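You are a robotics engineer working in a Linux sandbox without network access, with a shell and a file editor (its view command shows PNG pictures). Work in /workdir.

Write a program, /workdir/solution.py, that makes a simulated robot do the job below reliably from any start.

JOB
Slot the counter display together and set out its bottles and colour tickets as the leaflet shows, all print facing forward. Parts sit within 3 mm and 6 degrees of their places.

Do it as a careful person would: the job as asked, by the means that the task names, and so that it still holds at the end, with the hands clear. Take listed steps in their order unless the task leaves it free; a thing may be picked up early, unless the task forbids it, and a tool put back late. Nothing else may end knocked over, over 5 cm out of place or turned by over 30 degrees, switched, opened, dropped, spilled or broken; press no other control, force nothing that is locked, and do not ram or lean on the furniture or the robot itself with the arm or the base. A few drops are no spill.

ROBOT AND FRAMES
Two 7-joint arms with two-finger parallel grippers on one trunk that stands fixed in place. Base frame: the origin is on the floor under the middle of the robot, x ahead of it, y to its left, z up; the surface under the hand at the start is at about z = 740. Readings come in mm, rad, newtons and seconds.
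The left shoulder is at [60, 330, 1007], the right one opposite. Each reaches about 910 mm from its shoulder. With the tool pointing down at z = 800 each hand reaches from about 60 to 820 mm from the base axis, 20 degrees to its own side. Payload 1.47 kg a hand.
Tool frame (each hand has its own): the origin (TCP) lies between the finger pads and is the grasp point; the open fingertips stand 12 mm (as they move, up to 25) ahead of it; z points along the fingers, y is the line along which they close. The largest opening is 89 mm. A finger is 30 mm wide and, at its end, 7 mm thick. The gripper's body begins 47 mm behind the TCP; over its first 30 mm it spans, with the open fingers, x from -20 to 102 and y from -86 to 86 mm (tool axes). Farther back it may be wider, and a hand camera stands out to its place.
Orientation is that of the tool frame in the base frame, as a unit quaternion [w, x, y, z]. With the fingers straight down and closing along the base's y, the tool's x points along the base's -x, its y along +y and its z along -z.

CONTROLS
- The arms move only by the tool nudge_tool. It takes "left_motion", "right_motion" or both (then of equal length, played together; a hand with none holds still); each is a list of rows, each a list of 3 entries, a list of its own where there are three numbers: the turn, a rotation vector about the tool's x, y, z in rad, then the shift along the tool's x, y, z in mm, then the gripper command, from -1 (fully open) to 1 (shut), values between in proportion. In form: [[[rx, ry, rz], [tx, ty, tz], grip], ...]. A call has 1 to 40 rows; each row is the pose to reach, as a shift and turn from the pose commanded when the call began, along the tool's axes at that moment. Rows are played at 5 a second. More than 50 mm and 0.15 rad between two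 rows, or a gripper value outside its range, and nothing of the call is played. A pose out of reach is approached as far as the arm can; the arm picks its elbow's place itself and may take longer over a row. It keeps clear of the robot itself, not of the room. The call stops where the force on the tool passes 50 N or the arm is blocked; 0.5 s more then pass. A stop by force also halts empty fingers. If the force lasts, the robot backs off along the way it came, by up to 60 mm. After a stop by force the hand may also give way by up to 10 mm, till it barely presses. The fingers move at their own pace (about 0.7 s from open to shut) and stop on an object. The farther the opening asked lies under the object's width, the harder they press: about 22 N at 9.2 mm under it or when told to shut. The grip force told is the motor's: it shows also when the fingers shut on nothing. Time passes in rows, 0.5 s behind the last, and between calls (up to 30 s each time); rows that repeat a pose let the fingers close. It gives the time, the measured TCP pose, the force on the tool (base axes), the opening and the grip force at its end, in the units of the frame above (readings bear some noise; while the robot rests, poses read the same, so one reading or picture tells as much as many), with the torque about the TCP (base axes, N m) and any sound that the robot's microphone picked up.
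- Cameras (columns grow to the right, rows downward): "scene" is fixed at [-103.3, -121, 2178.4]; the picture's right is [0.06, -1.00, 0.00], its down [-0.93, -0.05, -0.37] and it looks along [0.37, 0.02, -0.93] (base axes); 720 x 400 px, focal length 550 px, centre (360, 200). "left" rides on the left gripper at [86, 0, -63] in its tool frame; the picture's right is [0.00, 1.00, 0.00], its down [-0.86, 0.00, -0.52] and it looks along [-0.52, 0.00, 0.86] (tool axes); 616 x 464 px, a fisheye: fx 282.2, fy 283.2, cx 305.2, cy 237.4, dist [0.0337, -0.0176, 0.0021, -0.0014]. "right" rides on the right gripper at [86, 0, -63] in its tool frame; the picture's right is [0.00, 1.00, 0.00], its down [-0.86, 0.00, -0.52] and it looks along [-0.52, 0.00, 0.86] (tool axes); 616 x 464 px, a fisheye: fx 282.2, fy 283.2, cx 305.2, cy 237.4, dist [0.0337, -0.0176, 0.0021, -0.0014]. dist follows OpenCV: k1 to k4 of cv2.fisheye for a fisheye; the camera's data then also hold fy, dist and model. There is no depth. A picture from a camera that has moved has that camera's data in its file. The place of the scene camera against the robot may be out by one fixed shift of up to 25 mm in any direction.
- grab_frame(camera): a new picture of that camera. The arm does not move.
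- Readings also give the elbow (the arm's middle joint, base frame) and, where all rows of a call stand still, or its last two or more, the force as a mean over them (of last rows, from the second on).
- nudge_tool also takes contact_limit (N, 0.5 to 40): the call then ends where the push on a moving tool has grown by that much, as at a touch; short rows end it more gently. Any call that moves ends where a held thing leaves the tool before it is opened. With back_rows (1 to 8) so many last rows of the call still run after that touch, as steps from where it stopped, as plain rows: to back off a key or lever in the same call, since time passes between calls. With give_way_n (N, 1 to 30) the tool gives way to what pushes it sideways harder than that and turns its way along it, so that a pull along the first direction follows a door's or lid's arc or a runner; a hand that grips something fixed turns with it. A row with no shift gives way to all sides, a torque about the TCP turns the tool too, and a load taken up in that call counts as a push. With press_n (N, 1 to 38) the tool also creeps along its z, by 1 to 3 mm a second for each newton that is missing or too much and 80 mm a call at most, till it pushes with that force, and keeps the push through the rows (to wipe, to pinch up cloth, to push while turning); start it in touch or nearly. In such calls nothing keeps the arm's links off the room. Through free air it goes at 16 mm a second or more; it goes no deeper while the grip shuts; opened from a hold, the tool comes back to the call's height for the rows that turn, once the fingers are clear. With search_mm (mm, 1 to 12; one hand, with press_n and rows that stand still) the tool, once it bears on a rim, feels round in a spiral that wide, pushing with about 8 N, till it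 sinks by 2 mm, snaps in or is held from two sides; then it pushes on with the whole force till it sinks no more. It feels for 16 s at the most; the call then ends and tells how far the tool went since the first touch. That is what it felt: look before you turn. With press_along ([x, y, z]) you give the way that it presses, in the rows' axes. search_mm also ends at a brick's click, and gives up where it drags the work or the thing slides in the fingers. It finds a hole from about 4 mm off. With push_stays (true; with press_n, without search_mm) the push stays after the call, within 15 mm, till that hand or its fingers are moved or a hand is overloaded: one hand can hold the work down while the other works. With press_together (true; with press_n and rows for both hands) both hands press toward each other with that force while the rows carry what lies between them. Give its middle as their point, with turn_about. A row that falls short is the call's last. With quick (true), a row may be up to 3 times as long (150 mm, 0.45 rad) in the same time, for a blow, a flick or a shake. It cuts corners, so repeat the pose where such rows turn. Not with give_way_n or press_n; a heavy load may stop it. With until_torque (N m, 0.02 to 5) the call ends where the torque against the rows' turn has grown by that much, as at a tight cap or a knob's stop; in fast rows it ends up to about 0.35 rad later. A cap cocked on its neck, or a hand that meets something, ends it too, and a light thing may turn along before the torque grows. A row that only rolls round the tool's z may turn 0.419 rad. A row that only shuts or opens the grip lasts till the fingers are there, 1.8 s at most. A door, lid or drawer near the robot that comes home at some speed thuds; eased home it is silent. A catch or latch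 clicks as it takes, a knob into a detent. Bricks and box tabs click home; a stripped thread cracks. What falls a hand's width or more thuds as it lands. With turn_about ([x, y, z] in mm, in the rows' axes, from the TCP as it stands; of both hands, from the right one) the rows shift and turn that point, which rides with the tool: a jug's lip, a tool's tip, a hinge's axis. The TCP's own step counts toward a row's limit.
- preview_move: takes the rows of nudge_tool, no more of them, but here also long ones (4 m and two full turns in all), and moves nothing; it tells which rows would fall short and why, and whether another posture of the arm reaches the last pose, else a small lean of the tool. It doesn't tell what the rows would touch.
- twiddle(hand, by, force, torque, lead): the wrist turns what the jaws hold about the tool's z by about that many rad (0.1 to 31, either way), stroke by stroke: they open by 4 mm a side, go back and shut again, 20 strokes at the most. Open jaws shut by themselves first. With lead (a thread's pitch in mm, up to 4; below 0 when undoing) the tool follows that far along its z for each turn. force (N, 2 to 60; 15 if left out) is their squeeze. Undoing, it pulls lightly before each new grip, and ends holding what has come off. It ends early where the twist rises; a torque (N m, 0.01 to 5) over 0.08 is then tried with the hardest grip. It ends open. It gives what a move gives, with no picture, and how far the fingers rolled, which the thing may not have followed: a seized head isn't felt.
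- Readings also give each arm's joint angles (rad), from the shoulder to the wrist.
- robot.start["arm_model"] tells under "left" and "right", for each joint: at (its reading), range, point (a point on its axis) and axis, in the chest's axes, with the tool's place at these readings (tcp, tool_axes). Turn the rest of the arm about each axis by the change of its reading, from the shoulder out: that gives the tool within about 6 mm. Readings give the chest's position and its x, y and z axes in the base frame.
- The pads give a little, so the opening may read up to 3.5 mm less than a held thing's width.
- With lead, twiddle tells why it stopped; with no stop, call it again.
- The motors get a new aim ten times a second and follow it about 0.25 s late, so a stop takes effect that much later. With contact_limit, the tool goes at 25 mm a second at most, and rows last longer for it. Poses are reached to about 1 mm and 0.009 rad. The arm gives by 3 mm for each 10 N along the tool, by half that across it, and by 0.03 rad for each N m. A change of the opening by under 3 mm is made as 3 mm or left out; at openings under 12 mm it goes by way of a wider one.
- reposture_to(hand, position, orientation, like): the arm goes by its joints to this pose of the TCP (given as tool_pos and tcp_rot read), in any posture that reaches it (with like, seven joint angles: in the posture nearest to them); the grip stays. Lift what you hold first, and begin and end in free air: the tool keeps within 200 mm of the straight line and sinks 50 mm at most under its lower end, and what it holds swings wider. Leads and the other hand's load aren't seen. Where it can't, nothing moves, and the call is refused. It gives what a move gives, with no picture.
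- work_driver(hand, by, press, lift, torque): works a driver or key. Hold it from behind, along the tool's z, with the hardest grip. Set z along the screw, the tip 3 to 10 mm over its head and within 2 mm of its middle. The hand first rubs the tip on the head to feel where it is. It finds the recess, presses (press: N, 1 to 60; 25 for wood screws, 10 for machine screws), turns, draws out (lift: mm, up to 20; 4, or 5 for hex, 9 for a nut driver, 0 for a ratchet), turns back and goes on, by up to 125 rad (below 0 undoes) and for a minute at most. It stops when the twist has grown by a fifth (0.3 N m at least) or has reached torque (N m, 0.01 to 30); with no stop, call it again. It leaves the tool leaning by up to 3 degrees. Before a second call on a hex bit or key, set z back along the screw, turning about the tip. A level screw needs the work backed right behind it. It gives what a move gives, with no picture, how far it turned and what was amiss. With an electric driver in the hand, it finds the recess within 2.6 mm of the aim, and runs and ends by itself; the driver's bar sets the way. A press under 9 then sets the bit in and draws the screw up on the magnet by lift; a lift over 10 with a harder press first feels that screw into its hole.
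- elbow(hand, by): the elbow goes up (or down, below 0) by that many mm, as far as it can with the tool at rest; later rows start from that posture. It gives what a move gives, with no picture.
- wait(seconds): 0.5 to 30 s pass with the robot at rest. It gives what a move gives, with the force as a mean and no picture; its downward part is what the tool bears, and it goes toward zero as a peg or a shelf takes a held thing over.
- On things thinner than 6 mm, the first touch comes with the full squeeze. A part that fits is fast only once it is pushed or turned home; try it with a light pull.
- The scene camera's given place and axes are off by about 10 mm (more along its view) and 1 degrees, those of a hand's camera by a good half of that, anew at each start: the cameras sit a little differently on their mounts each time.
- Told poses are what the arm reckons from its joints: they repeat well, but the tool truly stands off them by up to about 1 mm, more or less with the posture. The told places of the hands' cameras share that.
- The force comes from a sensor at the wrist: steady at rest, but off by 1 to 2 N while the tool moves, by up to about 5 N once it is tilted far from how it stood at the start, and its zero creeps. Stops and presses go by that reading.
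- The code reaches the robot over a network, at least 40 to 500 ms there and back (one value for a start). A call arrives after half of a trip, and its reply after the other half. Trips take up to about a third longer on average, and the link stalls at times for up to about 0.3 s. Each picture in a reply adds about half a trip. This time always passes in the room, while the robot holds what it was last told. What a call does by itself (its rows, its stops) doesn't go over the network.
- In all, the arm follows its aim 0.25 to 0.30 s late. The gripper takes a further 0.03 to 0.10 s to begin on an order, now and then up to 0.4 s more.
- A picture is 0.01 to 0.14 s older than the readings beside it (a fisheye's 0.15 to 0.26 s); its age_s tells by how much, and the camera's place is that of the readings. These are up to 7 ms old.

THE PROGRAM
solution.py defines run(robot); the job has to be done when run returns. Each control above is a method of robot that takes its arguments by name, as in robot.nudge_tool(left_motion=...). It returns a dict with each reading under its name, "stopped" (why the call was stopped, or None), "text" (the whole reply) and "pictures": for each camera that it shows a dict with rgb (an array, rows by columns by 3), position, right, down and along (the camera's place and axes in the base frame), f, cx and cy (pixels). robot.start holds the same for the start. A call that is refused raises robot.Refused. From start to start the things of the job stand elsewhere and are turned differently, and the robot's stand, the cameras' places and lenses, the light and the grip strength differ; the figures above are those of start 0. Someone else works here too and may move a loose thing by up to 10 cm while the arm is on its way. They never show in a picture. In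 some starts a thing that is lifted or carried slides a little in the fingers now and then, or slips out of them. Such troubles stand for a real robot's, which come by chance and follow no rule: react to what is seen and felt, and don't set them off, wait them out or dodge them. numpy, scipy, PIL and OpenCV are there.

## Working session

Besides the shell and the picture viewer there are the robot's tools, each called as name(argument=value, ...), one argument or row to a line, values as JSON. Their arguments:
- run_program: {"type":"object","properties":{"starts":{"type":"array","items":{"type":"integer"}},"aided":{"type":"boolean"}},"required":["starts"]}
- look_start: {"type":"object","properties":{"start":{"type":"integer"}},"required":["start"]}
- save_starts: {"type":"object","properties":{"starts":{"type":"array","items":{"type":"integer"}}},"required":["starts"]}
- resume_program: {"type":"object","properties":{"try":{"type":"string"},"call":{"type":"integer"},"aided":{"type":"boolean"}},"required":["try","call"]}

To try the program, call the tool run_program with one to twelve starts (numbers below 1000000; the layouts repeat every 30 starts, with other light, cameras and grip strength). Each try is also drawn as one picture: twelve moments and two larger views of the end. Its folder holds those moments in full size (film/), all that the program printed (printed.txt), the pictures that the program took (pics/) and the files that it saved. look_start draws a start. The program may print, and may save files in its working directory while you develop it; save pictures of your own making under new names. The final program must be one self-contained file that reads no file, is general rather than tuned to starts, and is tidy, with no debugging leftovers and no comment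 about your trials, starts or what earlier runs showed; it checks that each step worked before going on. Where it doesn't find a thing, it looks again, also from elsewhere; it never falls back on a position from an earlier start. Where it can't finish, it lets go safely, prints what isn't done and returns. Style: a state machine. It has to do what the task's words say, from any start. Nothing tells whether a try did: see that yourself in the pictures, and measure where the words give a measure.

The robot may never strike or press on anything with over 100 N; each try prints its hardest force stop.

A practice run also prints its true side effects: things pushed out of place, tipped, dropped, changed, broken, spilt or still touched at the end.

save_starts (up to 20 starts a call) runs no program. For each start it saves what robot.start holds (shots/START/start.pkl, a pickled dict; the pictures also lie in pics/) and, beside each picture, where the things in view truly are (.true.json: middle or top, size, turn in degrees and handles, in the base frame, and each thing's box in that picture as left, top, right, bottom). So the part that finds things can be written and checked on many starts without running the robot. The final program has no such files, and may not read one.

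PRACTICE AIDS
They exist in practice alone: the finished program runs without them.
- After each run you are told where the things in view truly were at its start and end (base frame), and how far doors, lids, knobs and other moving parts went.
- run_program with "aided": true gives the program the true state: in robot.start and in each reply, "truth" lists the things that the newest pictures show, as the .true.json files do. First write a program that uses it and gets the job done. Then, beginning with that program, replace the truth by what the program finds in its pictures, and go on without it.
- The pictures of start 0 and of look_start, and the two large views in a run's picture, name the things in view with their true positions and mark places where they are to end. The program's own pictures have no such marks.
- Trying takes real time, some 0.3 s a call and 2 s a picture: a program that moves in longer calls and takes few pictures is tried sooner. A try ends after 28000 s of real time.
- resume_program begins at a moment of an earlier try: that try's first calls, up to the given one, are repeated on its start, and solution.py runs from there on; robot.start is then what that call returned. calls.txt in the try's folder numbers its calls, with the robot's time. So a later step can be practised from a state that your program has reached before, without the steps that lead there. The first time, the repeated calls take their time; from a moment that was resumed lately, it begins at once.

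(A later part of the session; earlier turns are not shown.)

run_program(
  starts=[142,143,144,145,146,147,148,149,150,151,152,153],
)

```text
start 142: the program ran to its end; ended at 2204 s after 978 calls; force stops 0; side effects: display mini blue on the floor; display round black on the floor; display cheek2 is still touched; picture: runs/026_start142/film.png
truly, at the start (base frame, mm): stepped side panel middle [602.0, -175.0, 819.0], turned -90.0 degrees; stepped side panel middle [602.0, -221.0, 819.0], turned -90.0 degrees; tall header sign middle [675.0, 285.0, 828.0], turned -90.0 degrees; low front sign middle [640.0, 285.0, 770.0], turned -90.0 degrees; cross rail middle [602.0, 285.0, 764.0], turned -90.0 degrees; cross rail middle [564.0, 285.0, 764.0], turned -90.0 degrees; cream display tier middle [498.0, 285.0, 754.0], turned -90.0 degrees; small dummy bottle middle [474.0, -181.0, 800.0], turned -90.0 degrees; small dummy bottle middle [414.0, -162.0, 800.0], turned -10.0 degrees; small dummy bottle middle [569.0, -415.0, 800.0], turned -118.0 degrees; small dummy bottle middle [566.0, -296.0, 800.0], turned -155.0 degrees; gold display tier middle [409.0, 363.0, 754.0], turned 99.0 degrees; tall dummy bottle middle [682.0, -401.0, 812.0], turned -13.0 degrees; tall dummy bottle middle [642.0, -293.0, 812.0], turned -90.0 degrees; tall dummy bottle middle [410.0, -343.0, 812.0], turned 173.0 degrees; tall dummy bottle middle [367.0, -97.0, 812.0], turned 126.0 degrees
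truly, at the end (base frame, mm): stepped side panel middle [592.0, 108.0, 825.0], turned -90.0 degrees; stepped side panel middle [115.0, -134.0, 105.0], turned -45.0 degrees; tall header sign middle [678.0, 285.0, 828.0], turned -90.0 degrees; low front sign middle [640.0, 285.0, 770.0], turned -90.0 degrees; cross rail middle [602.0, 285.0, 764.0], turned -90.0 degrees; cross rail middle [564.0, 285.0, 764.0], turned -90.0 degrees; cream display tier middle [498.0, 285.0, 754.0], turned -90.0 degrees; small dummy bottle middle [539.0, -199.0, 766.0], turned -78.0 degrees; small dummy bottle middle [569.0, -415.0, 800.0], turned -118.0 degrees; small dummy bottle middle [566.0, -296.0, 800.0], turned -155.0 degrees; gold display tier middle [409.0, 363.0, 754.0], turned 99.0 degrees; tall dummy bottle middle [682.0, -401.0, 812.0], turned -13.0 degrees; tall dummy bottle middle [642.0, -293.0, 812.0], turned -90.0 degrees; tall dummy bottle middle [410.0, -343.0, 812.0], turned 173.0 degrees; tall dummy bottle middle [32.0, -368.0, 18.0], turned 129.0 degrees; colour ticket middle [499.0, 74.0, 770.0], turned -90.0 degrees
trouble: the left side panel left the fingers
trouble: the right hand did not get hold of the left side panel
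the right side panel was not found
the tall black bottle was not found
the small blue bottle was not found
the right side panel was not found
the right side panel was not found
not done: right side panel, middle rail, rear rail, front sign, header sign, cream tier, gold tier, tall amber bottle, tall blue bottle, tall white bottle, tall black bottle, small amber bottle, small blue bottle, small white bottle, small black bottle

start 143: the program ran to its end; ended at 1839 s after 1070 calls; force stops 0; side effects: none; picture: runs/026_start143/film.png
truly, at the start (base frame, mm): stepped side panel middle [702.0, -75.0, 819.0], turned -90.0 degrees; stepped side panel middle [702.0, -121.0, 819.0], turned -90.0 degrees; tall header sign middle [775.0, 385.0, 828.0], turned -90.0 degrees; low front sign middle [740.0, 385.0, 770.0], turned -90.0 degrees; cross rail middle [702.0, 385.0, 764.0], turned -90.0 degrees; cross rail middle [664.0, 385.0, 764.0], turned -90.0 degrees; cream display tier middle [598.0, 385.0, 754.0], turned -90.0 degrees; small dummy bottle middle [574.0, -81.0, 800.0], turned -90.0 degrees; small dummy bottle middle [508.0, -81.0, 800.0], turned -90.0 degrees; small dummy bottle middle [523.0, -248.0, 800.0], turned 179.0 degrees; small dummy bottle middle [592.0, -306.0, 800.0], turned 18.0 degrees; gold display tier middle [516.0, 385.0, 754.0], turned -90.0 degrees; tall dummy bottle middle [768.0, -274.0, 812.0], turned -143.0 degrees; tall dummy bottle middle [729.0, -178.0, 812.0], turned 145.0 degrees; tall dummy bottle middle [640.0, -182.0, 812.0], turned 99.0 degrees; tall dummy bottle middle [466.0, -225.0, 812.0], turned -152.0 degrees
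truly, at the end (base frame, mm): stepped side panel middle [692.0, 207.0, 825.0], turned -90.0 degrees; stepped side panel middle [692.0, -17.0, 825.0], turned -90.0 degrees; tall header sign middle [759.0, 95.0, 930.0], turned -90.0 degrees; low front sign middle [622.0, 95.0, 790.0], turned -90.0 degrees; cross rail middle [732.0, 95.0, 820.0], turned -90.0 degrees; cross rail middle [672.0, 95.0, 784.0], turned -90.0 degrees; cream display tier middle [655.0, 94.0, 806.0], turned -90.0 degrees; small dummy bottle middle [655.0, 173.0, 856.0], turned -90.0 degrees; small dummy bottle middle [655.0, 121.0, 856.0], turned -84.0 degrees; small dummy bottle middle [655.0, 68.0, 856.0], turned 179.0 degrees; small dummy bottle middle [655.0, 17.0, 856.0], turned 19.0 degrees; gold display tier middle [715.0, 95.0, 842.0], turned -90.0 degrees; tall dummy bottle middle [716.0, 173.0, 904.0], turned -159.0 degrees; tall dummy bottle middle [716.0, 121.0, 904.0], turned 145.0 degrees; tall dummy bottle middle [715.0, 69.0, 904.0], turned 90.0 degrees; tall dummy bottle middle [714.0, 17.0, 904.0], turned -150.0 degrees
trouble: the right side panel does not go in
trouble: the gold tier left the fingers
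trouble: the tall white bottle left the fingers
the display is complete

start 144: the program ran to its end; ended at 1521 s after 905 calls; force stops 0; side effects: none; picture: runs/026_start144/film.png
truly, at the start (base frame, mm): stepped side panel middle [552.0, -175.0, 819.0], turned -90.0 degrees; stepped side panel middle [552.0, -221.0, 819.0], turned -90.0 degrees; tall header sign middle [625.0, 285.0, 828.0], turned -90.0 degrees; low front sign middle [590.0, 285.0, 770.0], turned -90.0 degrees; cross rail middle [552.0, 285.0, 764.0], turned -90.0 degrees; cross rail middle [514.0, 285.0, 764.0], turned -90.0 degrees; cream display tier middle [448.0, 285.0, 754.0], turned -90.0 degrees; small dummy bottle middle [426.0, -204.0, 800.0], turned -123.0 degrees; small dummy bottle middle [358.0, -181.0, 800.0], turned -90.0 degrees; small dummy bottle middle [583.0, -423.0, 800.0], turned 93.0 degrees; small dummy bottle middle [398.0, -349.0, 800.0], turned 149.0 degrees; gold display tier middle [366.0, 285.0, 754.0], turned -90.0 degrees; tall dummy bottle middle [639.0, -373.0, 812.0], turned -101.0 degrees; tall dummy bottle middle [587.0, -310.0, 812.0], turned 53.0 degrees; tall dummy bottle middle [331.0, -351.0, 812.0], turned -79.0 degrees; tall dummy bottle middle [519.0, -271.0, 812.0], turned 46.0 degrees
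truly, at the end (base frame, mm): stepped side panel middle [542.0, 107.0, 825.0], turned -90.0 degrees; stepped side panel middle [542.0, -117.0, 825.0], turned -90.0 degrees; tall header sign middle [609.0, -5.0, 930.0], turned -90.0 degrees; low front sign middle [473.0, -5.0, 790.0], turned -90.0 degrees; cross rail middle [582.0, -5.0, 820.0], turned -90.0 degrees; cross rail middle [522.0, -5.0, 784.0], turned -90.0 degrees; cream display tier middle [505.0, -5.0, 806.0], turned -90.0 degrees; small dummy bottle middle [506.0, 73.0, 856.0], turned -123.0 degrees; small dummy bottle middle [506.0, 21.0, 856.0], turned -90.0 degrees; small dummy bottle middle [505.0, -31.0, 856.0], turned 93.0 degrees; small dummy bottle middle [505.0, -83.0, 856.0], turned 149.0 degrees; gold display tier middle [566.0, -5.0, 842.0], turned -90.0 degrees; tall dummy bottle middle [565.0, 74.0, 904.0], turned -101.0 degrees; tall dummy bottle middle [565.0, 22.0, 904.0], turned 53.0 degrees; tall dummy bottle middle [565.0, -30.0, 904.0], turned -80.0 degrees; tall dummy bottle middle [566.0, -82.0, 904.0], turned 46.0 degrees
the display is complete

start 145: the program ran to its end; ended at 1755 s after 988 calls; force stops 0; side effects: none; picture: runs/026_start145/film.png
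truly, at the start (base frame, mm): stepped side panel middle [602.0, -125.0, 819.0], turned -90.0 degrees; stepped side panel middle [602.0, -171.0, 819.0], turned -90.0 degrees; tall header sign middle [675.0, 335.0, 828.0], turned -90.0 degrees; low front sign middle [640.0, 335.0, 770.0], turned -90.0 degrees; cross rail middle [602.0, 335.0, 764.0], turned -90.0 degrees; cross rail middle [564.0, 335.0, 764.0], turned -90.0 degrees; cream display tier middle [496.0, 357.0, 754.0], turned 96.0 degrees; small dummy bottle middle [455.0, -110.0, 800.0], turned -97.0 degrees; small dummy bottle middle [408.0, -131.0, 800.0], turned -90.0 degrees; small dummy bottle middle [383.0, 47.0, 800.0], turned 21.0 degrees; small dummy bottle middle [494.0, -329.0, 800.0], turned -59.0 degrees; gold display tier middle [416.0, 335.0, 754.0], turned -90.0 degrees; tall dummy bottle middle [415.0, -280.0, 812.0], turned 157.0 degrees; tall dummy bottle middle [689.0, -265.0, 812.0], turned 75.0 degrees; tall dummy bottle middle [535.0, -264.0, 812.0], turned 69.0 degrees; tall dummy bottle middle [592.0, -471.0, 758.0], turned 179.0 degrees
truly, at the end (base frame, mm): stepped side panel middle [591.0, 158.0, 825.0], turned -90.0 degrees; stepped side panel middle [592.0, -67.0, 825.0], turned -90.0 degrees; tall header sign middle [659.0, 45.0, 930.0], turned -90.0 degrees; low front sign middle [522.0, 45.0, 790.0], turned -90.0 degrees; cross rail middle [631.0, 45.0, 820.0], turned -90.0 degrees; cross rail middle [572.0, 46.0, 784.0], turned -90.0 degrees; cream display tier middle [554.0, 45.0, 806.0], turned 90.0 degrees; small dummy bottle middle [553.0, 124.0, 856.0], turned -97.0 degrees; small dummy bottle middle [554.0, 71.0, 856.0], turned -90.0 degrees; small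 dummy bottle middle [554.0, 19.0, 856.0], turned 20.0 degrees; small dummy bottle middle [553.0, -33.0, 856.0], turned -59.0 degrees; gold display tier middle [615.0, 46.0, 842.0], turned -90.0 degrees; tall dummy bottle middle [613.0, 123.0, 904.0], turned 147.0 degrees; tall dummy bottle middle [615.0, 72.0, 904.0], turned 75.0 degrees; tall dummy bottle middle [615.0, 20.0, 904.0], turned 69.0 degrees; tall dummy bottle middle [615.0, -33.0, 904.0], turned 71.0 degrees
trouble: the tall black bottle left the fingers
the display is complete

start 146: the program ran to its end; ended at 1636 s after 905 calls; force stops 0; side effects: none; picture: runs/026_start146/film.png
truly, at the start (base frame, mm): stepped side panel middle [602.0, -25.0, 819.0], turned -90.0 degrees; stepped side panel middle [602.0, -71.0, 819.0], turned -90.0 degrees; tall header sign middle [675.0, 435.0, 828.0], turned -90.0 degrees; low front sign middle [640.0, 435.0, 770.0], turned -90.0 degrees; cross rail middle [602.0, 435.0, 764.0], turned -90.0 degrees; cross rail middle [564.0, 435.0, 764.0], turned -90.0 degrees; cream display tier middle [498.0, 435.0, 754.0], turned -90.0 degrees; small dummy bottle middle [474.0, -31.0, 800.0], turned -90.0 degrees; small dummy bottle middle [412.0, -4.0, 800.0], turned 22.0 degrees; small dummy bottle middle [547.0, -110.0, 800.0], turned 55.0 degrees; small dummy bottle middle [384.0, 52.0, 800.0], turned -161.0 degrees; gold display tier middle [416.0, 435.0, 754.0], turned -90.0 degrees; tall dummy bottle middle [581.0, -207.0, 812.0], turned 165.0 degrees; tall dummy bottle middle [690.0, -143.0, 812.0], turned -157.0 degrees; tall dummy bottle middle [512.0, -284.0, 812.0], turned -52.0 degrees; tall dummy bottle middle [436.0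, -152.0, 812.0], turned -80.0 degrees
truly, at the end (base frame, mm): stepped side panel middle [592.0, 257.0, 825.0], turned -90.0 degrees; stepped side panel middle [592.0, 33.0, 825.0], turned -90.0 degrees; tall header sign middle [659.0, 146.0, 930.0], turned -90.0 degrees; low front sign middle [522.0, 145.0, 790.0], turned -90.0 degrees; cross rail middle [632.0, 145.0, 820.0], turned -90.0 degrees; cross rail middle [572.0, 145.0, 784.0], turned -90.0 degrees; cream display tier middle [555.0, 146.0, 806.0], turned -90.0 degrees; small dummy bottle middle [554.0, 224.0, 856.0], turned -89.0 degrees; small dummy bottle middle [555.0, 171.0, 856.0], turned 23.0 degrees; small dummy bottle middle [555.0, 120.0, 856.0], turned 55.0 degrees; small dummy bottle middle [554.0, 67.0, 856.0], turned -161.0 degrees; gold display tier middle [615.0, 146.0, 842.0], turned -90.0 degrees; tall dummy bottle middle [616.0, 225.0, 904.0], turned 165.0 degrees; tall dummy bottle middle [616.0, 172.0, 904.0], turned -157.0 degrees; tall dummy bottle middle [615.0, 121.0, 904.0], turned -52.0 degrees; tall dummy bottle middle [615.0, 68.0, 904.0], turned -81.0 degrees
the display is complete

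start 147: the program ran to its end; ended at 1893 s after 916 calls; force stops 0; side effects: none; picture: runs/026_start147/film.png
truly, at the start (base frame, mm): stepped side panel middle [552.0, -125.0, 819.0], turned -90.0 degrees; stepped side panel middle [552.0, -171.0, 819.0], turned -90.0 degrees; tall header sign middle [625.0, 335.0, 828.0], turned -90.0 degrees; low front sign middle [590.0, 335.0, 770.0], turned -90.0 degrees; cross rail middle [552.0, 335.0, 764.0], turned -90.0 degrees; cross rail middle [514.0, 335.0, 764.0], turned -90.0 degrees; cream display tier middle [447.0, 373.0, 754.0], turned -95.0 degrees; small dummy bottle middle [404.0, -125.0, 800.0], turned -99.0 degrees; small dummy bottle middle [355.0, -152.0, 800.0], turned -178.0 degrees; small dummy bottle middle [636.0, -326.0, 800.0], turned -106.0 degrees; small dummy bottle middle [327.0, -99.0, 800.0], turned 5.0 degrees; gold display tier middle [366.0, 335.0, 754.0], turned -90.0 degrees; tall dummy bottle middle [529.0, -370.0, 812.0], turned -45.0 degrees; tall dummy bottle middle [549.0, -215.0, 812.0], turned 1.0 degrees; tall dummy bottle middle [456.0, -366.0, 812.0], turned 87.0 degrees; tall dummy bottle middle [363.0, -296.0, 812.0], turned -109.0 degrees
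truly, at the end (base frame, mm): stepped side panel middle [542.0, 157.0, 825.0], turned -90.0 degrees; stepped side panel middle [542.0, -67.0, 825.0], turned -90.0 degrees; tall header sign middle [609.0, 45.0, 930.0], turned -90.0 degrees; low front sign middle [473.0, 46.0, 790.0], turned -90.0 degrees; cross rail middle [582.0, 46.0, 820.0], turned -90.0 degrees; cross rail middle [522.0, 45.0, 784.0], turned -90.0 degrees; cream display tier middle [505.0, 45.0, 806.0], turned -90.0 degrees; small dummy bottle middle [505.0, 123.0, 856.0], turned -98.0 degrees; small dummy bottle middle [505.0, 72.0, 856.0], turned -178.0 degrees; small dummy bottle middle [505.0, 19.0, 856.0], turned -106.0 degrees; small dummy bottle middle [505.0, -33.0, 856.0], turned 5.0 degrees; gold display tier middle [566.0, 45.0, 842.0], turned -90.0 degrees; tall dummy bottle middle [566.0, 124.0, 904.0], turned -45.0 degrees; tall dummy bottle middle [566.0, 72.0, 904.0], turned 1.0 degrees; tall dummy bottle middle [566.0, 20.0, 904.0], turned 87.0 degrees; tall dummy bottle middle [566.0, -33.0, 904.0], turned -110.0 degrees
the display is complete

start 148: the program ran to its end; ended at 1402 s after 856 calls; force stops 0; side effects: none; picture: runs/026_start148/film.png
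truly, at the start (base frame, mm): stepped side panel middle [702.0, -175.0, 819.0], turned -90.0 degrees; stepped side panel middle [702.0, -221.0, 819.0], turned -90.0 degrees; tall header sign middle [775.0, 285.0, 828.0], turned -90.0 degrees; low front sign middle [740.0, 285.0, 770.0], turned -90.0 degrees; cross rail middle [702.0, 285.0, 764.0], turned -90.0 degrees; cross rail middle [664.0, 285.0, 764.0], turned -90.0 degrees; cream display tier middle [621.0, 318.0, 754.0], turned 89.0 degrees; small dummy bottle middle [561.0, -215.0, 800.0], turned -131.0 degrees; small dummy bottle middle [508.0, -181.0, 800.0], turned -90.0 degrees; small dummy bottle middle [593.0, -364.0, 800.0], turned -148.0 degrees; small dummy bottle middle [560.0, -274.0, 800.0], turned 7.0 degrees; gold display tier middle [516.0, 285.0, 754.0], turned -90.0 degrees; tall dummy bottle middle [649.0, -426.0, 812.0], turned -43.0 degrees; tall dummy bottle middle [723.0, -329.0, 812.0], turned 165.0 degrees; tall dummy bottle middle [581.0, -424.0, 812.0], turned 71.0 degrees; tall dummy bottle middle [745.0, -441.0, 812.0], turned 47.0 degrees
truly, at the end (base frame, mm): stepped side panel middle [692.0, 107.0, 825.0], turned -90.0 degrees; stepped side panel middle [692.0, -117.0, 825.0], turned -90.0 degrees; tall header sign middle [759.0, -5.0, 930.0], turned -90.0 degrees; low front sign middle [622.0, -5.0, 790.0], turned -90.0 degrees; cross rail middle [672.0, -5.0, 784.0], turned -90.0 degrees; cream display tier middle [655.0, -5.0, 806.0], turned -90.0 degrees; small dummy bottle middle [655.0, 74.0, 856.0], turned -131.0 degrees; small dummy bottle middle [655.0, 21.0, 856.0], turned -90.0 degrees; small dummy bottle middle [655.0, -31.0, 856.0], turned -148.0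 degrees; small dummy bottle middle [654.0, -83.0, 856.0], turned 7.0 degrees; gold display tier middle [715.0, -4.0, 842.0], turned -90.0 degrees; tall dummy bottle middle [715.0, 74.0, 904.0], turned -43.0 degrees; tall dummy bottle middle [715.0, 22.0, 904.0], turned 165.0 degrees; tall dummy bottle middle [715.0, -30.0, 904.0], turned 71.0 degrees; tall dummy bottle middle [716.0, -82.0, 904.0], turned 47.0 degrees; colour ticket middle [598.0, 73.0, 770.0], turned -90.0 degrees
the display is complete

start 149: the program ran to its end; ended at 1835 s after 1029 calls; force stops 0; side effects: none; picture: runs/026_start149/film.png
truly, at the start (base frame, mm): stepped side panel middle [502.0, -225.0, 819.0], turned -90.0 degrees; stepped side panel middle [502.0, -271.0, 819.0], turned -90.0 degrees; tall header sign middle [575.0, 235.0, 828.0], turned -90.0 degrees; low front sign middle [540.0, 235.0, 770.0], turned -90.0 degrees; cross rail middle [502.0, 235.0, 764.0], turned -90.0 degrees; cross rail middle [464.0, 235.0, 764.0], turned -90.0 degrees; cream display tier middle [398.0, 235.0, 754.0], turned -90.0 degrees; small dummy bottle middle [374.0, -231.0, 800.0], turned -90.0 degrees; small dummy bottle middle [306.0, -215.0, 800.0], turned 176.0 degrees; small dummy bottle middle [298.0, -372.0, 800.0], turned -40.0 degrees; small dummy bottle middle [377.0, -378.0, 800.0], turned -79.0 degrees; gold display tier middle [295.0, 315.0, 754.0], turned -93.0 degrees; tall dummy bottle middle [581.0, -417.0, 812.0], turned -49.0 degrees; tall dummy bottle middle [542.0, -343.0, 812.0], turned -90.0 degrees; tall dummy bottle middle [443.0, -408.0, 812.0], turned -21.0 degrees; tall dummy bottle middle [355.0, -458.0, 812.0], turned 147.0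 degrees
truly, at the end (base frame, mm): stepped side panel middle [492.0, 57.0, 825.0], turned -90.0 degrees; stepped side panel middle [492.0, -167.0, 825.0], turned -90.0 degrees; tall header sign middle [559.0, -55.0, 930.0], turned -90.0 degrees; low front sign middle [421.0, -56.0, 790.0], turned -90.0 degrees; cross rail middle [531.0, -55.0, 820.0], turned -90.0 degrees; cross rail middle [471.0, -55.0, 784.0], turned -90.0 degrees; cream display tier middle [454.0, -55.0, 806.0], turned -90.0 degrees; small dummy bottle middle [454.0, 23.0, 856.0], turned -90.0 degrees; small dummy bottle middle [454.0, -29.0, 856.0], turned -154.0 degrees; small dummy bottle middle [454.0, -81.0, 856.0], turned -101.0 degrees; small dummy bottle middle [454.0, -132.0, 856.0], turned -94.0 degrees; gold display tier middle [514.0, -54.0, 842.0], turned 90.0 degrees; tall dummy bottle middle [515.0, 24.0, 904.0], turned -49.0 degrees; tall dummy bottle middle [514.0, -28.0, 904.0], turned -90.0 degrees; tall dummy bottle middle [515.0, -80.0, 904.0], turned -22.0 degrees; tall dummy bottle middle [514.0, -132.0, 904.0], turned 147.0 degrees
the display is complete

start 150: the program ran to its end; ended at 1549 s after 907 calls; force stops 0; side effects: none; picture: runs/026_start150/film.png
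truly, at the start (base frame, mm): stepped side panel middle [552.0, -175.0, 819.0], turned -90.0 degrees; stepped side panel middle [552.0, -221.0, 819.0], turned -90.0 degrees; tall header sign middle [625.0, 285.0, 828.0], turned -90.0 degrees; low front sign middle [590.0, 285.0, 770.0], turned -90.0 degrees; cross rail middle [552.0, 285.0, 764.0], turned -90.0 degrees; cross rail middle [514.0, 285.0, 764.0], turned -90.0 degrees; cream display tier middle [448.0, 285.0, 754.0], turned -90.0 degrees; small dummy bottle middle [436.0, -205.0, 800.0], turned 144.0 degrees; small dummy bottle middle [358.0, -181.0, 800.0], turned -90.0 degrees; small dummy bottle middle [499.0, -267.0, 800.0], turned 12.0 degrees; small dummy bottle middle [334.0, -17.0, 800.0], turned 128.0 degrees; gold display tier middle [366.0, 285.0, 754.0], turned -90.0 degrees; tall dummy bottle middle [409.0, -408.0, 812.0], turned -12.0 degrees; tall dummy bottle middle [626.0, -328.0, 812.0], turned -16.0 degrees; tall dummy bottle middle [490.0, -390.0, 812.0], turned 96.0 degrees; tall dummy bottle middle [348.0, -301.0, 812.0], turned -115.0 degrees
truly, at the end (base frame, mm): stepped side panel middle [542.0, 107.0, 825.0], turned -90.0 degrees; stepped side panel middle [542.0, -117.0, 825.0], turned -90.0 degrees; tall header sign middle [609.0, -5.0, 930.0], turned -90.0 degrees; low front sign middle [472.0, -5.0, 790.0], turned -90.0 degrees; cross rail middle [582.0, -5.0, 820.0], turned -90.0 degrees; cross rail middle [522.0, -5.0, 784.0], turned -90.0 degrees; cream display tier middle [505.0, -5.0, 806.0], turned -90.0 degrees; small dummy bottle middle [505.0, 73.0, 856.0], turned 143.0 degrees; small dummy bottle middle [504.0, 21.0, 856.0], turned -90.0 degrees;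 small dummy bottle middle [505.0, -31.0, 856.0], turned 11.0 degrees; small dummy bottle middle [504.0, -83.0, 856.0], turned 127.0 degrees; gold display tier middle [565.0, -4.0, 842.0], turned -90.0 degrees; tall dummy bottle middle [564.0, 74.0, 904.0], turned -12.0 degrees; tall dummy bottle middle [564.0, 22.0, 904.0], turned -16.0 degrees; tall dummy bottle middle [565.0, -30.0, 904.0], turned 96.0 degrees; tall dummy bottle middle [564.0, -82.0, 904.0], turned -115.0 degrees
the display is complete

start 151: the program ran to its end; ended at 2031 s after 1060 calls; force stops 0; side effects: none; picture: runs/026_start151/film.png
truly, at the start (base frame, mm): stepped side panel middle [702.0, -75.0, 819.0], turned -90.0 degrees; stepped side panel middle [702.0, -121.0, 819.0], turned -90.0 degrees; tall header sign middle [775.0, 385.0, 828.0], turned -90.0 degrees; low front sign middle [740.0, 385.0, 770.0], turned -90.0 degrees; cross rail middle [702.0, 385.0, 764.0], turned -90.0 degrees; cross rail middle [664.0, 385.0, 764.0], turned -90.0 degrees; cream display tier middle [598.0, 385.0, 754.0], turned -90.0 degrees; small dummy bottle middle [557.0, 16.0, 800.0], turned -98.0 degrees; small dummy bottle middle [501.0, -65.0, 800.0], turned -100.0 degrees; small dummy bottle middle [564.0, -302.0, 800.0], turned -31.0 degrees; small dummy bottle middle [779.0, -312.0, 800.0], turned 55.0 degrees; gold display tier middle [509.0, 395.0, 754.0], turned -84.0 degrees; tall dummy bottle middle [677.0, -272.0, 812.0], turned -135.0 degrees; tall dummy bottle middle [742.0, -193.0, 812.0], turned -90.0 degrees; tall dummy bottle middle [563.0, -189.0, 812.0], turned -114.0 degrees; tall dummy bottle middle [585.0, -412.0, 758.0], turned 172.0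 degrees
truly, at the end (base frame, mm): stepped side panel middle [692.0, 207.0, 825.0], turned -90.0 degrees; stepped side panel middle [692.0, -17.0, 825.0], turned -90.0 degrees; tall header sign middle [759.0, 95.0, 930.0], turned -90.0 degrees; low front sign middle [622.0, 95.0, 790.0], turned -90.0 degrees; cream display tier middle [655.0, 95.0, 806.0], turned -90.0 degrees; small dummy bottle middle [654.0, 173.0, 856.0], turned -104.0 degrees; small dummy bottle middle [655.0, 121.0, 856.0], turned -100.0 degrees; small dummy bottle middle [656.0, 68.0, 856.0], turned -31.0 degrees; small dummy bottle middle [655.0, 17.0, 856.0], turned 56.0 degrees; gold display tier middle [715.0, 95.0, 842.0], turned -90.0 degrees; tall dummy bottle middle [715.0, 173.0, 904.0], turned -172.0 degrees; tall dummy bottle middle [715.0, 122.0, 904.0], turned -90.0 degrees; tall dummy bottle middle [715.0, 69.0, 904.0], turned -129.0 degrees; tall dummy bottle middle [715.0, 18.0, 904.0], turned -23.0 degrees; colour ticket middle [599.0, 174.0, 770.0], turned -90.0 degrees; colour ticket middle [599.0, 121.0, 770.0], turned -90.0 degrees
trouble: the cream tier left the fingers
trouble: the small amber bottle left the fingers
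the display is complete

start 152: the program ran to its end; ended at 1432 s after 892 calls; force stops 0; side effects: none; picture: runs/026_start152/film.png
truly, at the start (base frame, mm): stepped side panel middle [702.0, -175.0, 819.0], turned -90.0 degrees; stepped side panel middle [702.0, -221.0, 819.0], turned -90.0 degrees; tall header sign middle [775.0, 285.0, 828.0], turned -90.0 degrees; low front sign middle [740.0, 285.0, 770.0], turned -90.0 degrees; cross rail middle [702.0, 285.0, 764.0], turned -90.0 degrees; cross rail middle [664.0, 285.0, 764.0], turned -90.0 degrees; cream display tier middle [598.0, 285.0, 754.0], turned -90.0 degrees; small dummy bottle middle [574.0, -181.0, 800.0], turned -90.0 degrees; small dummy bottle middle [508.0, -181.0, 800.0], turned -90.0 degrees; small dummy bottle middle [615.0, -263.0, 800.0], turned -69.0 degrees; small dummy bottle middle [570.0, -415.0, 800.0], turned -113.0 degrees; gold display tier middle [502.0, 365.0, 754.0], turned -97.0 degrees; tall dummy bottle middle [528.0, -272.0, 812.0], turned -68.0 degrees; tall dummy bottle middle [707.0, -298.0, 812.0], turned 57.0 degrees; tall dummy bottle middle [471.0, -53.0, 812.0], turned 135.0 degrees; tall dummy bottle middle [767.0, -415.0, 812.0], turned -156.0 degrees
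truly, at the end (base frame, mm): stepped side panel middle [692.0, 107.0, 825.0], turned -90.0 degrees; stepped side panel middle [692.0, -117.0, 825.0], turned -90.0 degrees; tall header sign middle [759.0, -5.0, 930.0], turned -90.0 degrees; low front sign middle [622.0, -5.0, 790.0], turned -90.0 degrees; cross rail middle [672.0, -5.0, 784.0], turned -90.0 degrees; cream display tier middle [655.0, -5.0, 806.0], turned -90.0 degrees; small dummy bottle middle [655.0, 73.0, 856.0], turned -90.0 degrees; small dummy bottle middle [654.0, 20.0, 856.0], turned -90.0 degrees; small dummy bottle middle [654.0, -31.0, 856.0], turned -69.0 degrees; small dummy bottle middle [655.0, -83.0, 856.0], turned -113.0 degrees; gold display tier middle [715.0, -5.0, 842.0], turned -90.0 degrees; tall dummy bottle middle [714.0, 73.0, 904.0], turned -83.0 degrees; tall dummy bottle middle [714.0, 21.0, 904.0], turned 57.0 degrees; tall dummy bottle middle [714.0, -32.0, 904.0], turned 135.0 degrees; tall dummy bottle middle [715.0, -82.0, 904.0], turned -156.0 degrees; colour ticket middle [598.0, 73.0, 770.0], turned -90.0 degrees
trouble: the header sign does not go in
the display is complete

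start 153: the program ran to its end; ended at 2135 s after 1150 calls; force stops 0; side effects: none; picture: runs/026_start153/film.png
truly, at the start (base frame, mm): stepped side panel middle [652.0, -25.0, 819.0], turned -90.0 degrees; stepped side panel middle [652.0, -71.0, 819.0], turned -90.0 degrees; tall header sign middle [725.0, 435.0, 828.0], turned -90.0 degrees; low front sign middle [690.0, 435.0, 770.0], turned -90.0 degrees; cross rail middle [652.0, 435.0, 764.0], turned -90.0 degrees; cross rail middle [614.0, 435.0, 764.0], turned -90.0 degrees; cream display tier middle [808.0, 369.0, 746.0], turned 89.0 degrees; small dummy bottle middle [524.0, -31.0, 800.0], turned -90.0 degrees; small dummy bottle middle [468.0, -77.0, 800.0], turned -103.0 degrees; small dummy bottle middle [619.0, -207.0, 800.0], turned 66.0 degrees; small dummy bottle middle [452.0, -191.0, 800.0], turned 39.0 degrees; gold display tier middle [466.0, 435.0, 754.0], turned -90.0 degrees; tall dummy bottle middle [706.0, -293.0, 812.0], turned 23.0 degrees; tall dummy bottle middle [657.0, -132.0, 812.0], turned 35.0 degrees; tall dummy bottle middle [560.0, -164.0, 812.0], turned -176.0 degrees; tall dummy bottle middle [734.0, -218.0, 812.0], turned -108.0 degrees
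truly, at the end (base frame, mm): stepped side panel middle [642.0, 257.0, 825.0], turned -90.0 degrees; stepped side panel middle [642.0, 33.0, 825.0], turned -90.0 degrees; tall header sign middle [709.0, 145.0, 930.0], turned -90.0 degrees; low front sign middle [572.0, 145.0, 790.0], turned -90.0 degrees; cross rail middle [622.0, 145.0, 784.0], turned -90.0 degrees; cream display tier middle [605.0, 145.0, 806.0], turned -90.0 degrees; small dummy bottle middle [605.0, 223.0, 856.0], turned -90.0 degrees; small dummy bottle middle [605.0, 171.0, 856.0], turned -104.0 degrees; small dummy bottle middle [605.0, 119.0, 856.0], turned 66.0 degrees; small dummy bottle middle [604.0, 68.0, 856.0], turned 39.0 degrees; gold display tier middle [665.0, 145.0, 842.0], turned -90.0 degrees; tall dummy bottle middle [665.0, 224.0, 904.0], turned 8.0 degrees; tall dummy bottle middle [665.0, 172.0, 904.0], turned 34.0 degrees; tall dummy bottle middle [665.0, 120.0, 904.0], turned -176.0 degrees; tall dummy bottle middle [665.0, 68.0, 904.0], turned -107.0 degrees; colour ticket middle [549.0, 223.0, 770.0], turned -90.0 degrees
trouble: the middle rail does not go in
trouble: the middle rail does not go in
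trouble: the front sign left the fingers
trouble: the cream tier left the fingers
the display is complete
```

```bash
cd /workdir; cat w/lg.sh; grep -v "^ *[0-9]* #63 found" runs/026_start142/log.txt | cut -c1-210 | head -120
```

```text
#!/bin/bash
# brief log: only odd things
python3 - "$@" <<'P'
import sys,re,glob
run=sys.argv[1]; d=run if '/' in run else sorted(glob.glob('/workdir/runs/%s*start%s'%tuple(run.split('_'))))[0]
L=open(d+'/log.txt').read().split('\n'); cur=''; low=0; last=None; rep=0
def out(s):
    global last,rep
    k=re.sub(r'^\s*\d+ #\d+ ','',s)
    if k==last: rep+=1; return
    if rep: print(f'    (x{rep} more)'); rep=0
    last=k; print(s[:175])
for l in L:
    w=l.split()
    if len(w)<3: continue
    k=w[2]
    if k=='low':
        if 'MET' in l: low+=1
        continue
    if k=='==' :
        if low>4: out(f'     [{cur}: {low} contacts]')
        low=0
        if w[3]=='approach': cur=' '.join(w[4:-2])
        if w[3] in('search','put_back'): out(l)
        continue
    if k=='found':
        sh=[float(x) for x in re.search(r'\[(.*?)\]',l).group(1).split(',') if x.strip()] or [0]
        e=re.search(r'err \[(.*?)\]',l)
        if max(sh)<.55 or (e and 'ticket' not in l and max(abs(float(x)) for x in e.group(1).split())>2.5): out(l)
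    elif re.match(r'f\d+',k):
        e=re.search(r'err \[(.*?)\]',l); m=re.search(r'moved \[(.*?)\] \[(.*?)\]',l)
        mv=max(abs(float(x)) for x in m.group(1).split()); rt=max(abs(float(x)) for x in m.group(2).split())
        if float(w[5])<.4 or (e and 'ticket' not in cur and max(abs(float(x)) for x in e.group(1).split())>2.5) or mv>4 or rt>3: out(l.replace(' moved',' '+cur+' mv'))
    elif k=='misfit':
        if float(w[3])>2 or float(w[4])>2.5: out(l+' '+cur)
    elif k in('TROUBLE','STOP','END','SOUND','NOTE'): out(l)
P
   1 #1 begin
  31 #11 base 10 [(0.91)]
  31 #11 == survey  real 26
 136 #66 found left side panel [0.81] [  19.3 -169.9  -18. ] r[ 0.2 -0.   0.1] 
 136 #66 found right side panel [0.72] [  19.4 -215.8  -18.2] r[0.2 0.  0.1] 
 136 #66 found middle rail [0.83] [-19.1 289.8 -18.1] r[-0.   0.3  0. ] 
 136 #66 found rear rail [0.82] [ 19.1 290.2 -18. ] r[-0. -0.  0.] 
 136 #66 found front sign [0.9] [ 57.2 290.  -17.6] r[ 0.  -0.3  0. ] 
 136 #66 found header sign [0.92] [ 95.5 290.4 -18.8] r[ 0.  -2.3 -0.1] 
 136 #66 found gold tier [0.84] [-174.   368.   -18.4] r[-0.  -0.   9.4] 
 136 #66 found tall amber bottle [0.79] [  98.8 -396.9  -17.5] r[-0.2  0.1 -0. ] 
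 136 #66 found tall blue bottle [0.87] [  59.2 -288.3  -17.3] r[-0.1 -0.2 -0. ] 
 136 #66 found tall black bottle [0.7, 0.39, 0.35, 0.38] [-215.7  -91.1  -18.1] r[ 0.4 -0.2  0. ] 
 136 #66 found small amber bottle [0.72, 0.72, 0.51, 0.19] [-109.  -176.   -17.4] r[ 0.  0. -0.] 
 136 #66 found small blue bottle [0.84] [-168.8 -157.   -17.7] r[-0.  -0.1  0. ] 
 136 #66 found small black bottle [0.8] [ -16.6 -291.2  -17.8] r[-0.2 -0.3 -0. ] 
 136 #66 found amber ticket [0.83] [-160.5  -32.2  -17.9] r[-0.1 -1.1  0.1] 
 136 #66 found blue ticket [0.85] [-160.5   96.1  -17.7] r[ 0.  -1.  -0.2] 
 136 #66 found black ticket [0.83] [-160.7   32.   -18.4] r[-0.1  0.  -0.4] 
 136 #66 found cream tier [0.92] [-84.8 290.  -18.4] r[ 0.1 -0.1  0. ] 
 136 #66 found tall white bottle [0.84] [-173.2 -338.   -18. ] r[ 0.1  0.  -0. ] 
 136 #66 found small white bottle [0.85] [ -13.9 -410.4  -17.6] r[-0.1 -0.  -0. ] 
 136 #66 found white ticket [0.8] [-160.9  -95.9  -17.9] r[-0.1 -0.5 -0.1] 
 136 #66 cal 0.96 8 7 [584.19  -3.96 766.24] [1.6 0.9 0.9] [ 1.8  1.5 -0.4 -9.4  4.4  2.9] [ 5.2 -2.5  1.8 -1.7 11.7 -3.1] view err [0.08 0.05 0.11 0.19 0.24 0.12]
 136 #66 marks ('amber', 'blue', 'white', 'black') {'amber': array([7.8, 0. , 0. , 0. ]), 'blue': array([0., 8., 0., 0.]), 'white': array([0. , 0. , 8.9, 2.3]), 'black': array([0. , 0. , 0. , 3.7])}
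 136 #66 == approach left side panel real 361
 136 #66 plan left side panel 0 1.1 right [20.  0. 85.] -180 -180 6  lean 10 0
 172 #69 f2 hover 1 0.81 moved [-0.3 -0.2 -0.2] [ 0.3 -0.  -0. ] [  18.9 -170.1  -18.2] r[ 0.5 -0.   0.1] 
 180 #73 closed 5.9 6 [-0.3, 0.1, 0.1]
 185 #76 STOP stopped in row 1 (right hand): the held thing left the tool; the commanded pose is now the measured 
 185 #76 TROUBLE the left side panel left the fingers
 185 #76 == recover left side panel real 414
 194 #80 == search left side panel real 422
 244 #101 found left side panel [0.18, -0.82] [  20.8 -168.9   -8.7] r[24.2 -0.8  1.3] 
 311 #124 f4 close 9 0.86 moved [-0.   0.  -0.1] [ 0.   0.1 -0.1] [  20.8 -168.9   -8.8] r[24.2 -0.7  1.2] 
 311 #124 == approach right side panel real 558
 311 #124 == make_way right side panel real 558
 311 #124 NOTE no grasp right side panel
 311 #124 == approach left side panel real 558
 311 #124 relay [(9.3), (10.0), (10.1), (10.2), (10.4), (10.4)] l(4.4) w27 [ 66.  23. 128.] z[ 0. -1.  0.]; r(2.1) w6 [-7.  0. 74.] z[ 0.3  0.  -0.9];
 311 #124 plan left side panel 0 4.4 left [ 66.  23. 128.] -89 False 27.0 odd lean 90 0
 326 #128 f5 hover 1 0.76 moved [-0.2  0.3  0.6] [ 0.6 -0.1  0. ] [  20.5 -168.9   -8.1] r[24.8 -0.8  1.2] 
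 335 #132 closed 25.9 27.0 [-1.5, -1.7, -0.1]
 338 #133 == present left side panel real 597
 348 #138 relay [(4.9), (5.6), (5.8), (6.0), (6.0), (6.3)] l(0.0) w27 [ 66.  23. 128.] z[ 0. -1.  0.]; r(2.1) w6 [-7.  0. 74.] z[ 0.3  0.  -0.9];
 392 #169 f6 held 3 0.62 moved [0.  0.1 0.2] [-0.9  0.4  0.3] 
 392 #169 == receive left side panel real 686
 392 #169 relay [(3.6), (4.5), (4.7), (4.9), (5.3), (5.3)] l(0.0) w27 [ 66.  19. 128.] z[-0. -1. -0.]; r(2.9) w6 [-9.  0. 75.] z[ 0.5  0.  -0.9];
 428 #181 received True ((8.399557905968074), (0.20316170110153106)) 20.0 6 [0.0, -0.2, -0.3]
 430 #182 SOUND heard: thud, thud, thud, thud
 433 #183 SOUND heard: thud, thud
 433 #183 TROUBLE the right hand did not get hold of the left side panel
 433 #183 == recover left side panel real 757
 433 #183 == present left side panel real 758
 445 #188 relay [(3.6), (4.5), (5.3), (5.4), (5.7), (5.8), (5.9)] l(0.0) w27 [ 66.  19. 129.] z[-0. -1. -0.]; r(2.9) w6 [-9.  0. 75.] z[ 0.5  0.  -0.9];
 483 #215 f7 held 3 0.72 moved [ 0.7  0.1 -0.1] [ 0.1 -0.1  0.3] 
 483 #215 == receive left side panel real 843
 483 #215 relay [(3.6), (4.5), (5.0), (5.2), (5.5), (5.7), (5.8)] l(0.0) w27 [ 66.  19. 128.] z[-0. -1. -0.]; r(2.9) w6 [-9.  0. 75.] z[ 0.5  0.  -0.9];
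 520 #227 received False ((0.7708971577794594), (0.306469147185389)) 5.9 6 [-0.6, -1.1, -0.2]
 562 #241 f8 held 2 0.86 moved [ 0.8 -0.1 -0.1] [-0.2 -0.2 -0.1] 
 575 #247   low 2 [0. 0. 0.] MET [ 0.3 -0.3  8.7] [-7.  1.  3.]
 580 #250   low -2.5 [0. 0. 0.] MET [-0.1 -0.2 -0.6] [-6. -2.  1.]
 582 #252 f9 held 1 0.79 moved [ 0.4 -0.  -0. ] [-0.1  0.  -0.1] 
 591 #259 f10 inspect 2 0.85 moved [ 0.2 -0.2 -0.1] [-0.6 -0.  -0.4] [  9.2 111.8 -12.1] r[-0.6 -0.  -0.4] 
 591 #259 misfit 0.32 0.63
 591 #259 == approach right side panel real 1047
 591 #259 plan right side panel 0 0.5 right [ 8.  0. 73.] -180 -180 6  lean 10 0
 606 #266 f11 hover 1 0.08 moved [-2.1 -0.7  0. ] [ 0.  -0.   0.1] [  17.3 -216.5  -18.2] r[0.2 0.  0.2] 
 606 #266 NOTE gone small amber bottle 4 33
 606 #266 == search right side panel real 1068
 669 #294 found right side panel [] None
 669 #294 found small amber bottle [0.22, 0.19, 0.17, 0.22, 0.83] [ -95.2 -198.4   -3.4] r[-3.2 86.7  3.3] 
 669 #294 NOTE gone tall black bottle 18 259
 669 #294 NOTE gone small blue bottle 20 270
 669 #294 found right side panel [] None
 669 #294 found tall black bottle [0.21] None
 669 #294 found small blue bottle [0.13, 0.1, 0.07] None
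 711 #305 found right side panel [] None
 711 #305 found tall black bottle [0.17, 0.21, 0.12, 0.22, 0.11] None
 711 #305 found small blue bottle [0.07, 0.21, 0.16, 0.22, 0.16, 0.18, 0.26, 0.15] None
 739 #314 found right side panel [] None
 739 #314 found tall black bottle [0.24, 0.19, 0.13, 0.11, 0.18, 0.11] None
 739 #314 found small blue bottle [0.36, 0.13, 0.23, 0.07, 0.07, 0.11, 0.08, 0.14, -0.4] None
 796 #337 found right side panel [] None
 796 #337 found tall black bottle [0.36, 0.33, 0.34, 0.3, 0.84] [ -45.2 -391.4    0.2] r[-58.3  76.6  57.5] 
 796 #337 found small blue bottle [0.44, 0.37, 0.32, 0.54, 0.42, 0.15] [  59.4 -267.8   -2.5] r[ 73.   66.6 -73.1] 
 821 #346 found right side panel [] None
 848 #361 found right side panel [] None
 848 #361 NOTE gone tall black bottle 53 240
 848 #361 NOTE gone small blue bottle 29 215
 848 #361 found right side panel [] None
 848 #361 found tall black bottle [0.13, 0.33, 0.14, 0.34, 0.33, 0.27] None
 848 #361 found small blue bottle [0.08, 0.14] None
 892 #370 found right side panel [] None
 892 #370 found tall black bottle [0.18] None
 892 #370 found small blue bottle [0.17, 0.09, 0.07, 0.08, 0.17, 0.14] None
 953 #389 found right side panel [] None
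 953 #389 found tall black bottle [0.21, 0.22, 0.3, 0.21] None
 953 #389 found small blue bottle [0.28, 0.27, 0.19, 0.15, 0.14, 0.09, 0.17, 0.1] None
 953 #389 == search right side panel real 1699
1025 #407 found right side panel [] None
1025 #407 NOTE gone amber ticket 28 114
1025 #407 found right side panel [] None
1025 #407 print amber ticket [None, None, None, None, None, None, None, None]
1025 #407 print amber ticket [None, None, None, None, None, None, None, None]
1025 #407 print amber ticket [None, None, None, None, None, None, None, None]
1025 #407 print amber ticket [None, None, None, None, None, None, None, None]
1025 #407 found amber ticket [0.47, -0.75] [-157.4   -1.6   13.4] r[-174.     6.8   10.6] 
1107 #445 print amber ticket [1, 3, 44, 2, None, None, None, None]
1107 #445 print amber ticket [3, 5, 31, 1, None, None, None, None]
1107 #445 print amber ticket [5, 3, 1, 1, None, None, None, None]
1107 #445 print amber ticket [np.float32(0.0), 3, 6, 1, None, None, None, None]
1107 #445 f21 close 9 0.79 moved [ 0.9  4.5 31.1] [168.8  -4.8 -11.1] [-160.5   -3.   -17.8] r[-5.3 -0.3 -0.9] 
1129 #455 found right side panel [] None
1148 #464 found right side panel [] None
1185 #487 found right side panel [] None
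1201 #496 found right side panel [] None
1232 #513 found right side panel [] None
1249 #522 found right side panel [] None
1283 #540 found right side panel [] None
```

View /workdir/runs/026_start142/film.png

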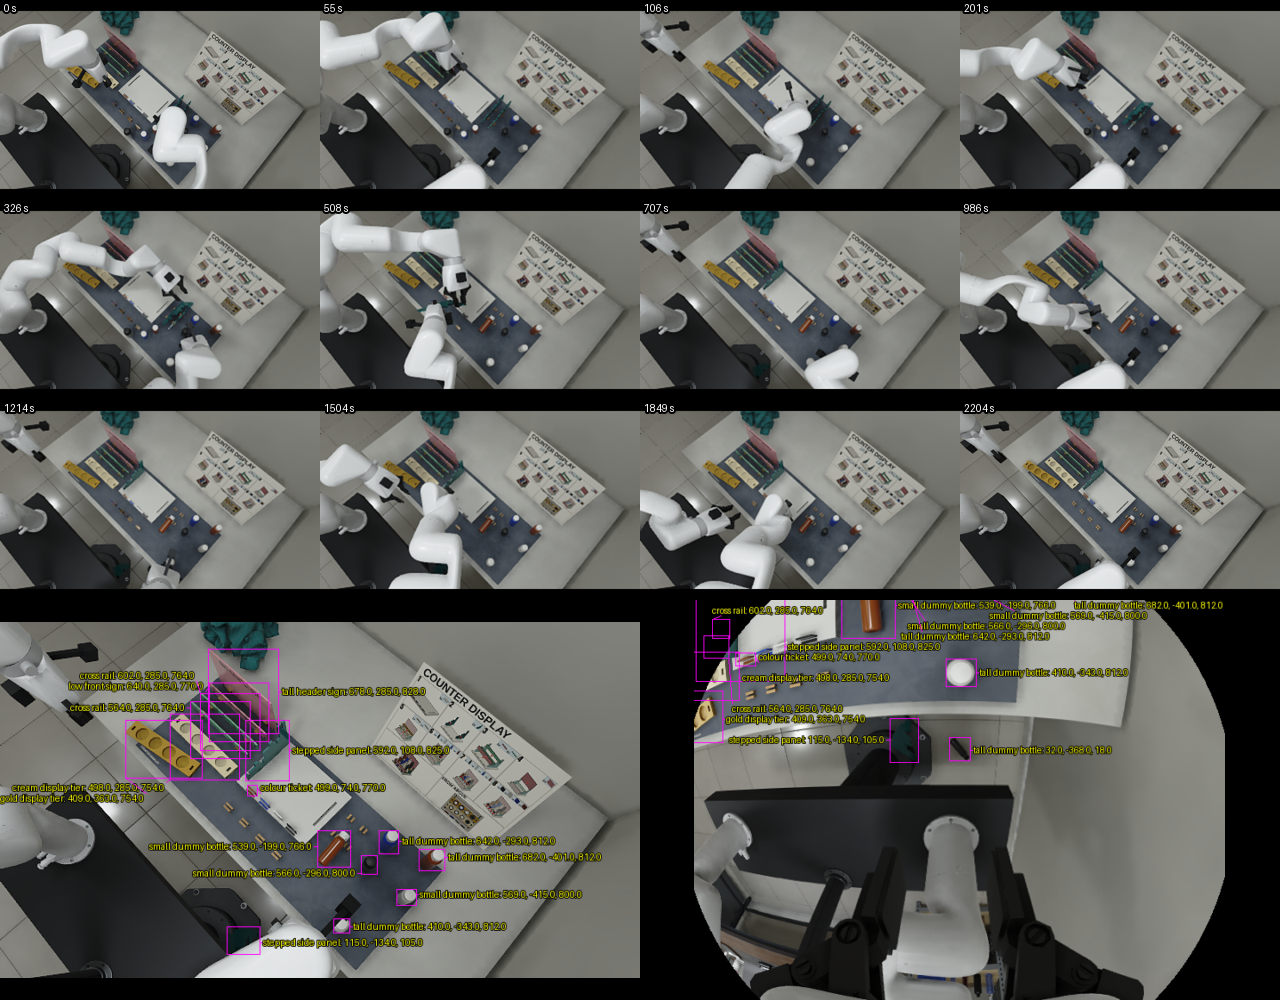

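```bash
cd /workdir/w && SZ=420 FULL=1 python off.py 026_142 6 | tail -2; cp a.png b.png; SZ=420 python off.py 026_142 5 | tail -1; python -c "
from PIL import Image
a,b=Image.open('a.png'),Image.open('b.png'); c=Image.new('RGB',(max(a.width,b.width),a.height+b.height)); c.paste(a,(0,0)); c.paste(b,(0,a.height)); c.save('a.png'); print(c.size)"; awk '$1>=128 && $1<=138' ../runs/026_start142/calls.log | cut -c1-230
```

```text
(1260, 735)
129 328.2 nudge_tool left 4 4 [668.5, -176.0, 898.2] [0.239, 1.028, 0.497, 1.14, 0.976, 0.714, 1.299] [321.2, 240.9, 1119.1] F [-0.7, -0.5, 0.0] [0.04, -0.02, 0.07] 42.8 None
130 330.3 nudge_tool left 6 3 [670.5, -193.8, 888.9] [0.288, 1.089, 0.483, 1.051, 0.955, 0.71, 1.328] [323.0, 227.1, 1101.1] F [-0.2, -0.5, -0.5] [-0.01, 0.01, 0.02] 42.8 None
131 333.2 nudge_tool left 10 3 [668.9, -207.3, 883.7] [0.321, 1.124, 0.478, 1.002, 0.944, 0.702, 1.346] [322.1, 216.9, 1090.9] F [-0.6, -0.2, -0.3] [0.0, -0.01, 0.07] 42.8 None
132 335.0 nudge_tool left 4 None [669.9, -205.5, 884.3] [0.316, 1.126, 0.482, 1.002, 0.946, 0.707, 1.344] [323.0, 219.1, 1091.1] F [-1.5, -1.7, -0.1] [-0.07, 0.01, 0.02] 25.9 None
133 338.5 nudge_tool left 13 10 [670.2, -205.4, 934.3] [0.319, 1.042, 0.461, 1.011, 0.923, 0.737, 1.426] [315.1, 221.1, 1114.0] F [-0.7, -0.4, -1.7] [0.04, -0.1, 0.08] 25.9 None
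134 340.1 nudge_tool right 3 None [497.7, -332.9, 933.7] [-0.625, -0.236, 0.48, 2.442, 0.667, 0.771, -1.424] [55.2, -297.2, 1303.1] F [0.2, 0.1, -0.2] [-0.03, 0.01, 0.02] 14.0 None
135 341.9 reposture_to right 0 None [498.1, -333.2, 933.9] [-0.113, -0.209, -0.014, 2.454, 0.524, 0.714, -1.332] [50.0, -330.0, 1305.2] F [0.0, 0.1, 0.1] [-0.04, -0.02, 0.01] 14.0 None
136 344.2 nudge_tool right 7 None [396.3, -330.6, 1041.4] [-0.284, -0.635, 0.187, 2.419, 0.199, 1.204, -0.525] [-63.9, -284.0, 1273.0] F [0.1, -0.2, -0.3] [0.01, 0.01, 0.01] 14.0 None
137 345.7 reposture_to right 0 None [397.1, -330.8, 1041.2] [-0.047, -0.623, 0.005, 2.424, 0.07, 1.183, -0.41] [-68.0, -323.9, 1276.0] F [0.0, -0.4, -0.1] [0.02, -0.02, 0.02] 14.0 None
138 347.6 nudge_tool right 5 None [323.9, -329.5, 1117.3] [-0.141, -0.71, 0.086, 2.211, 0.059, 1.632, -0.08] [-89.2, -304.0, 1262.8] F [-0.1, -0.2, -0.1] [0.01, -0.03, 0.0] 14.0 None
```

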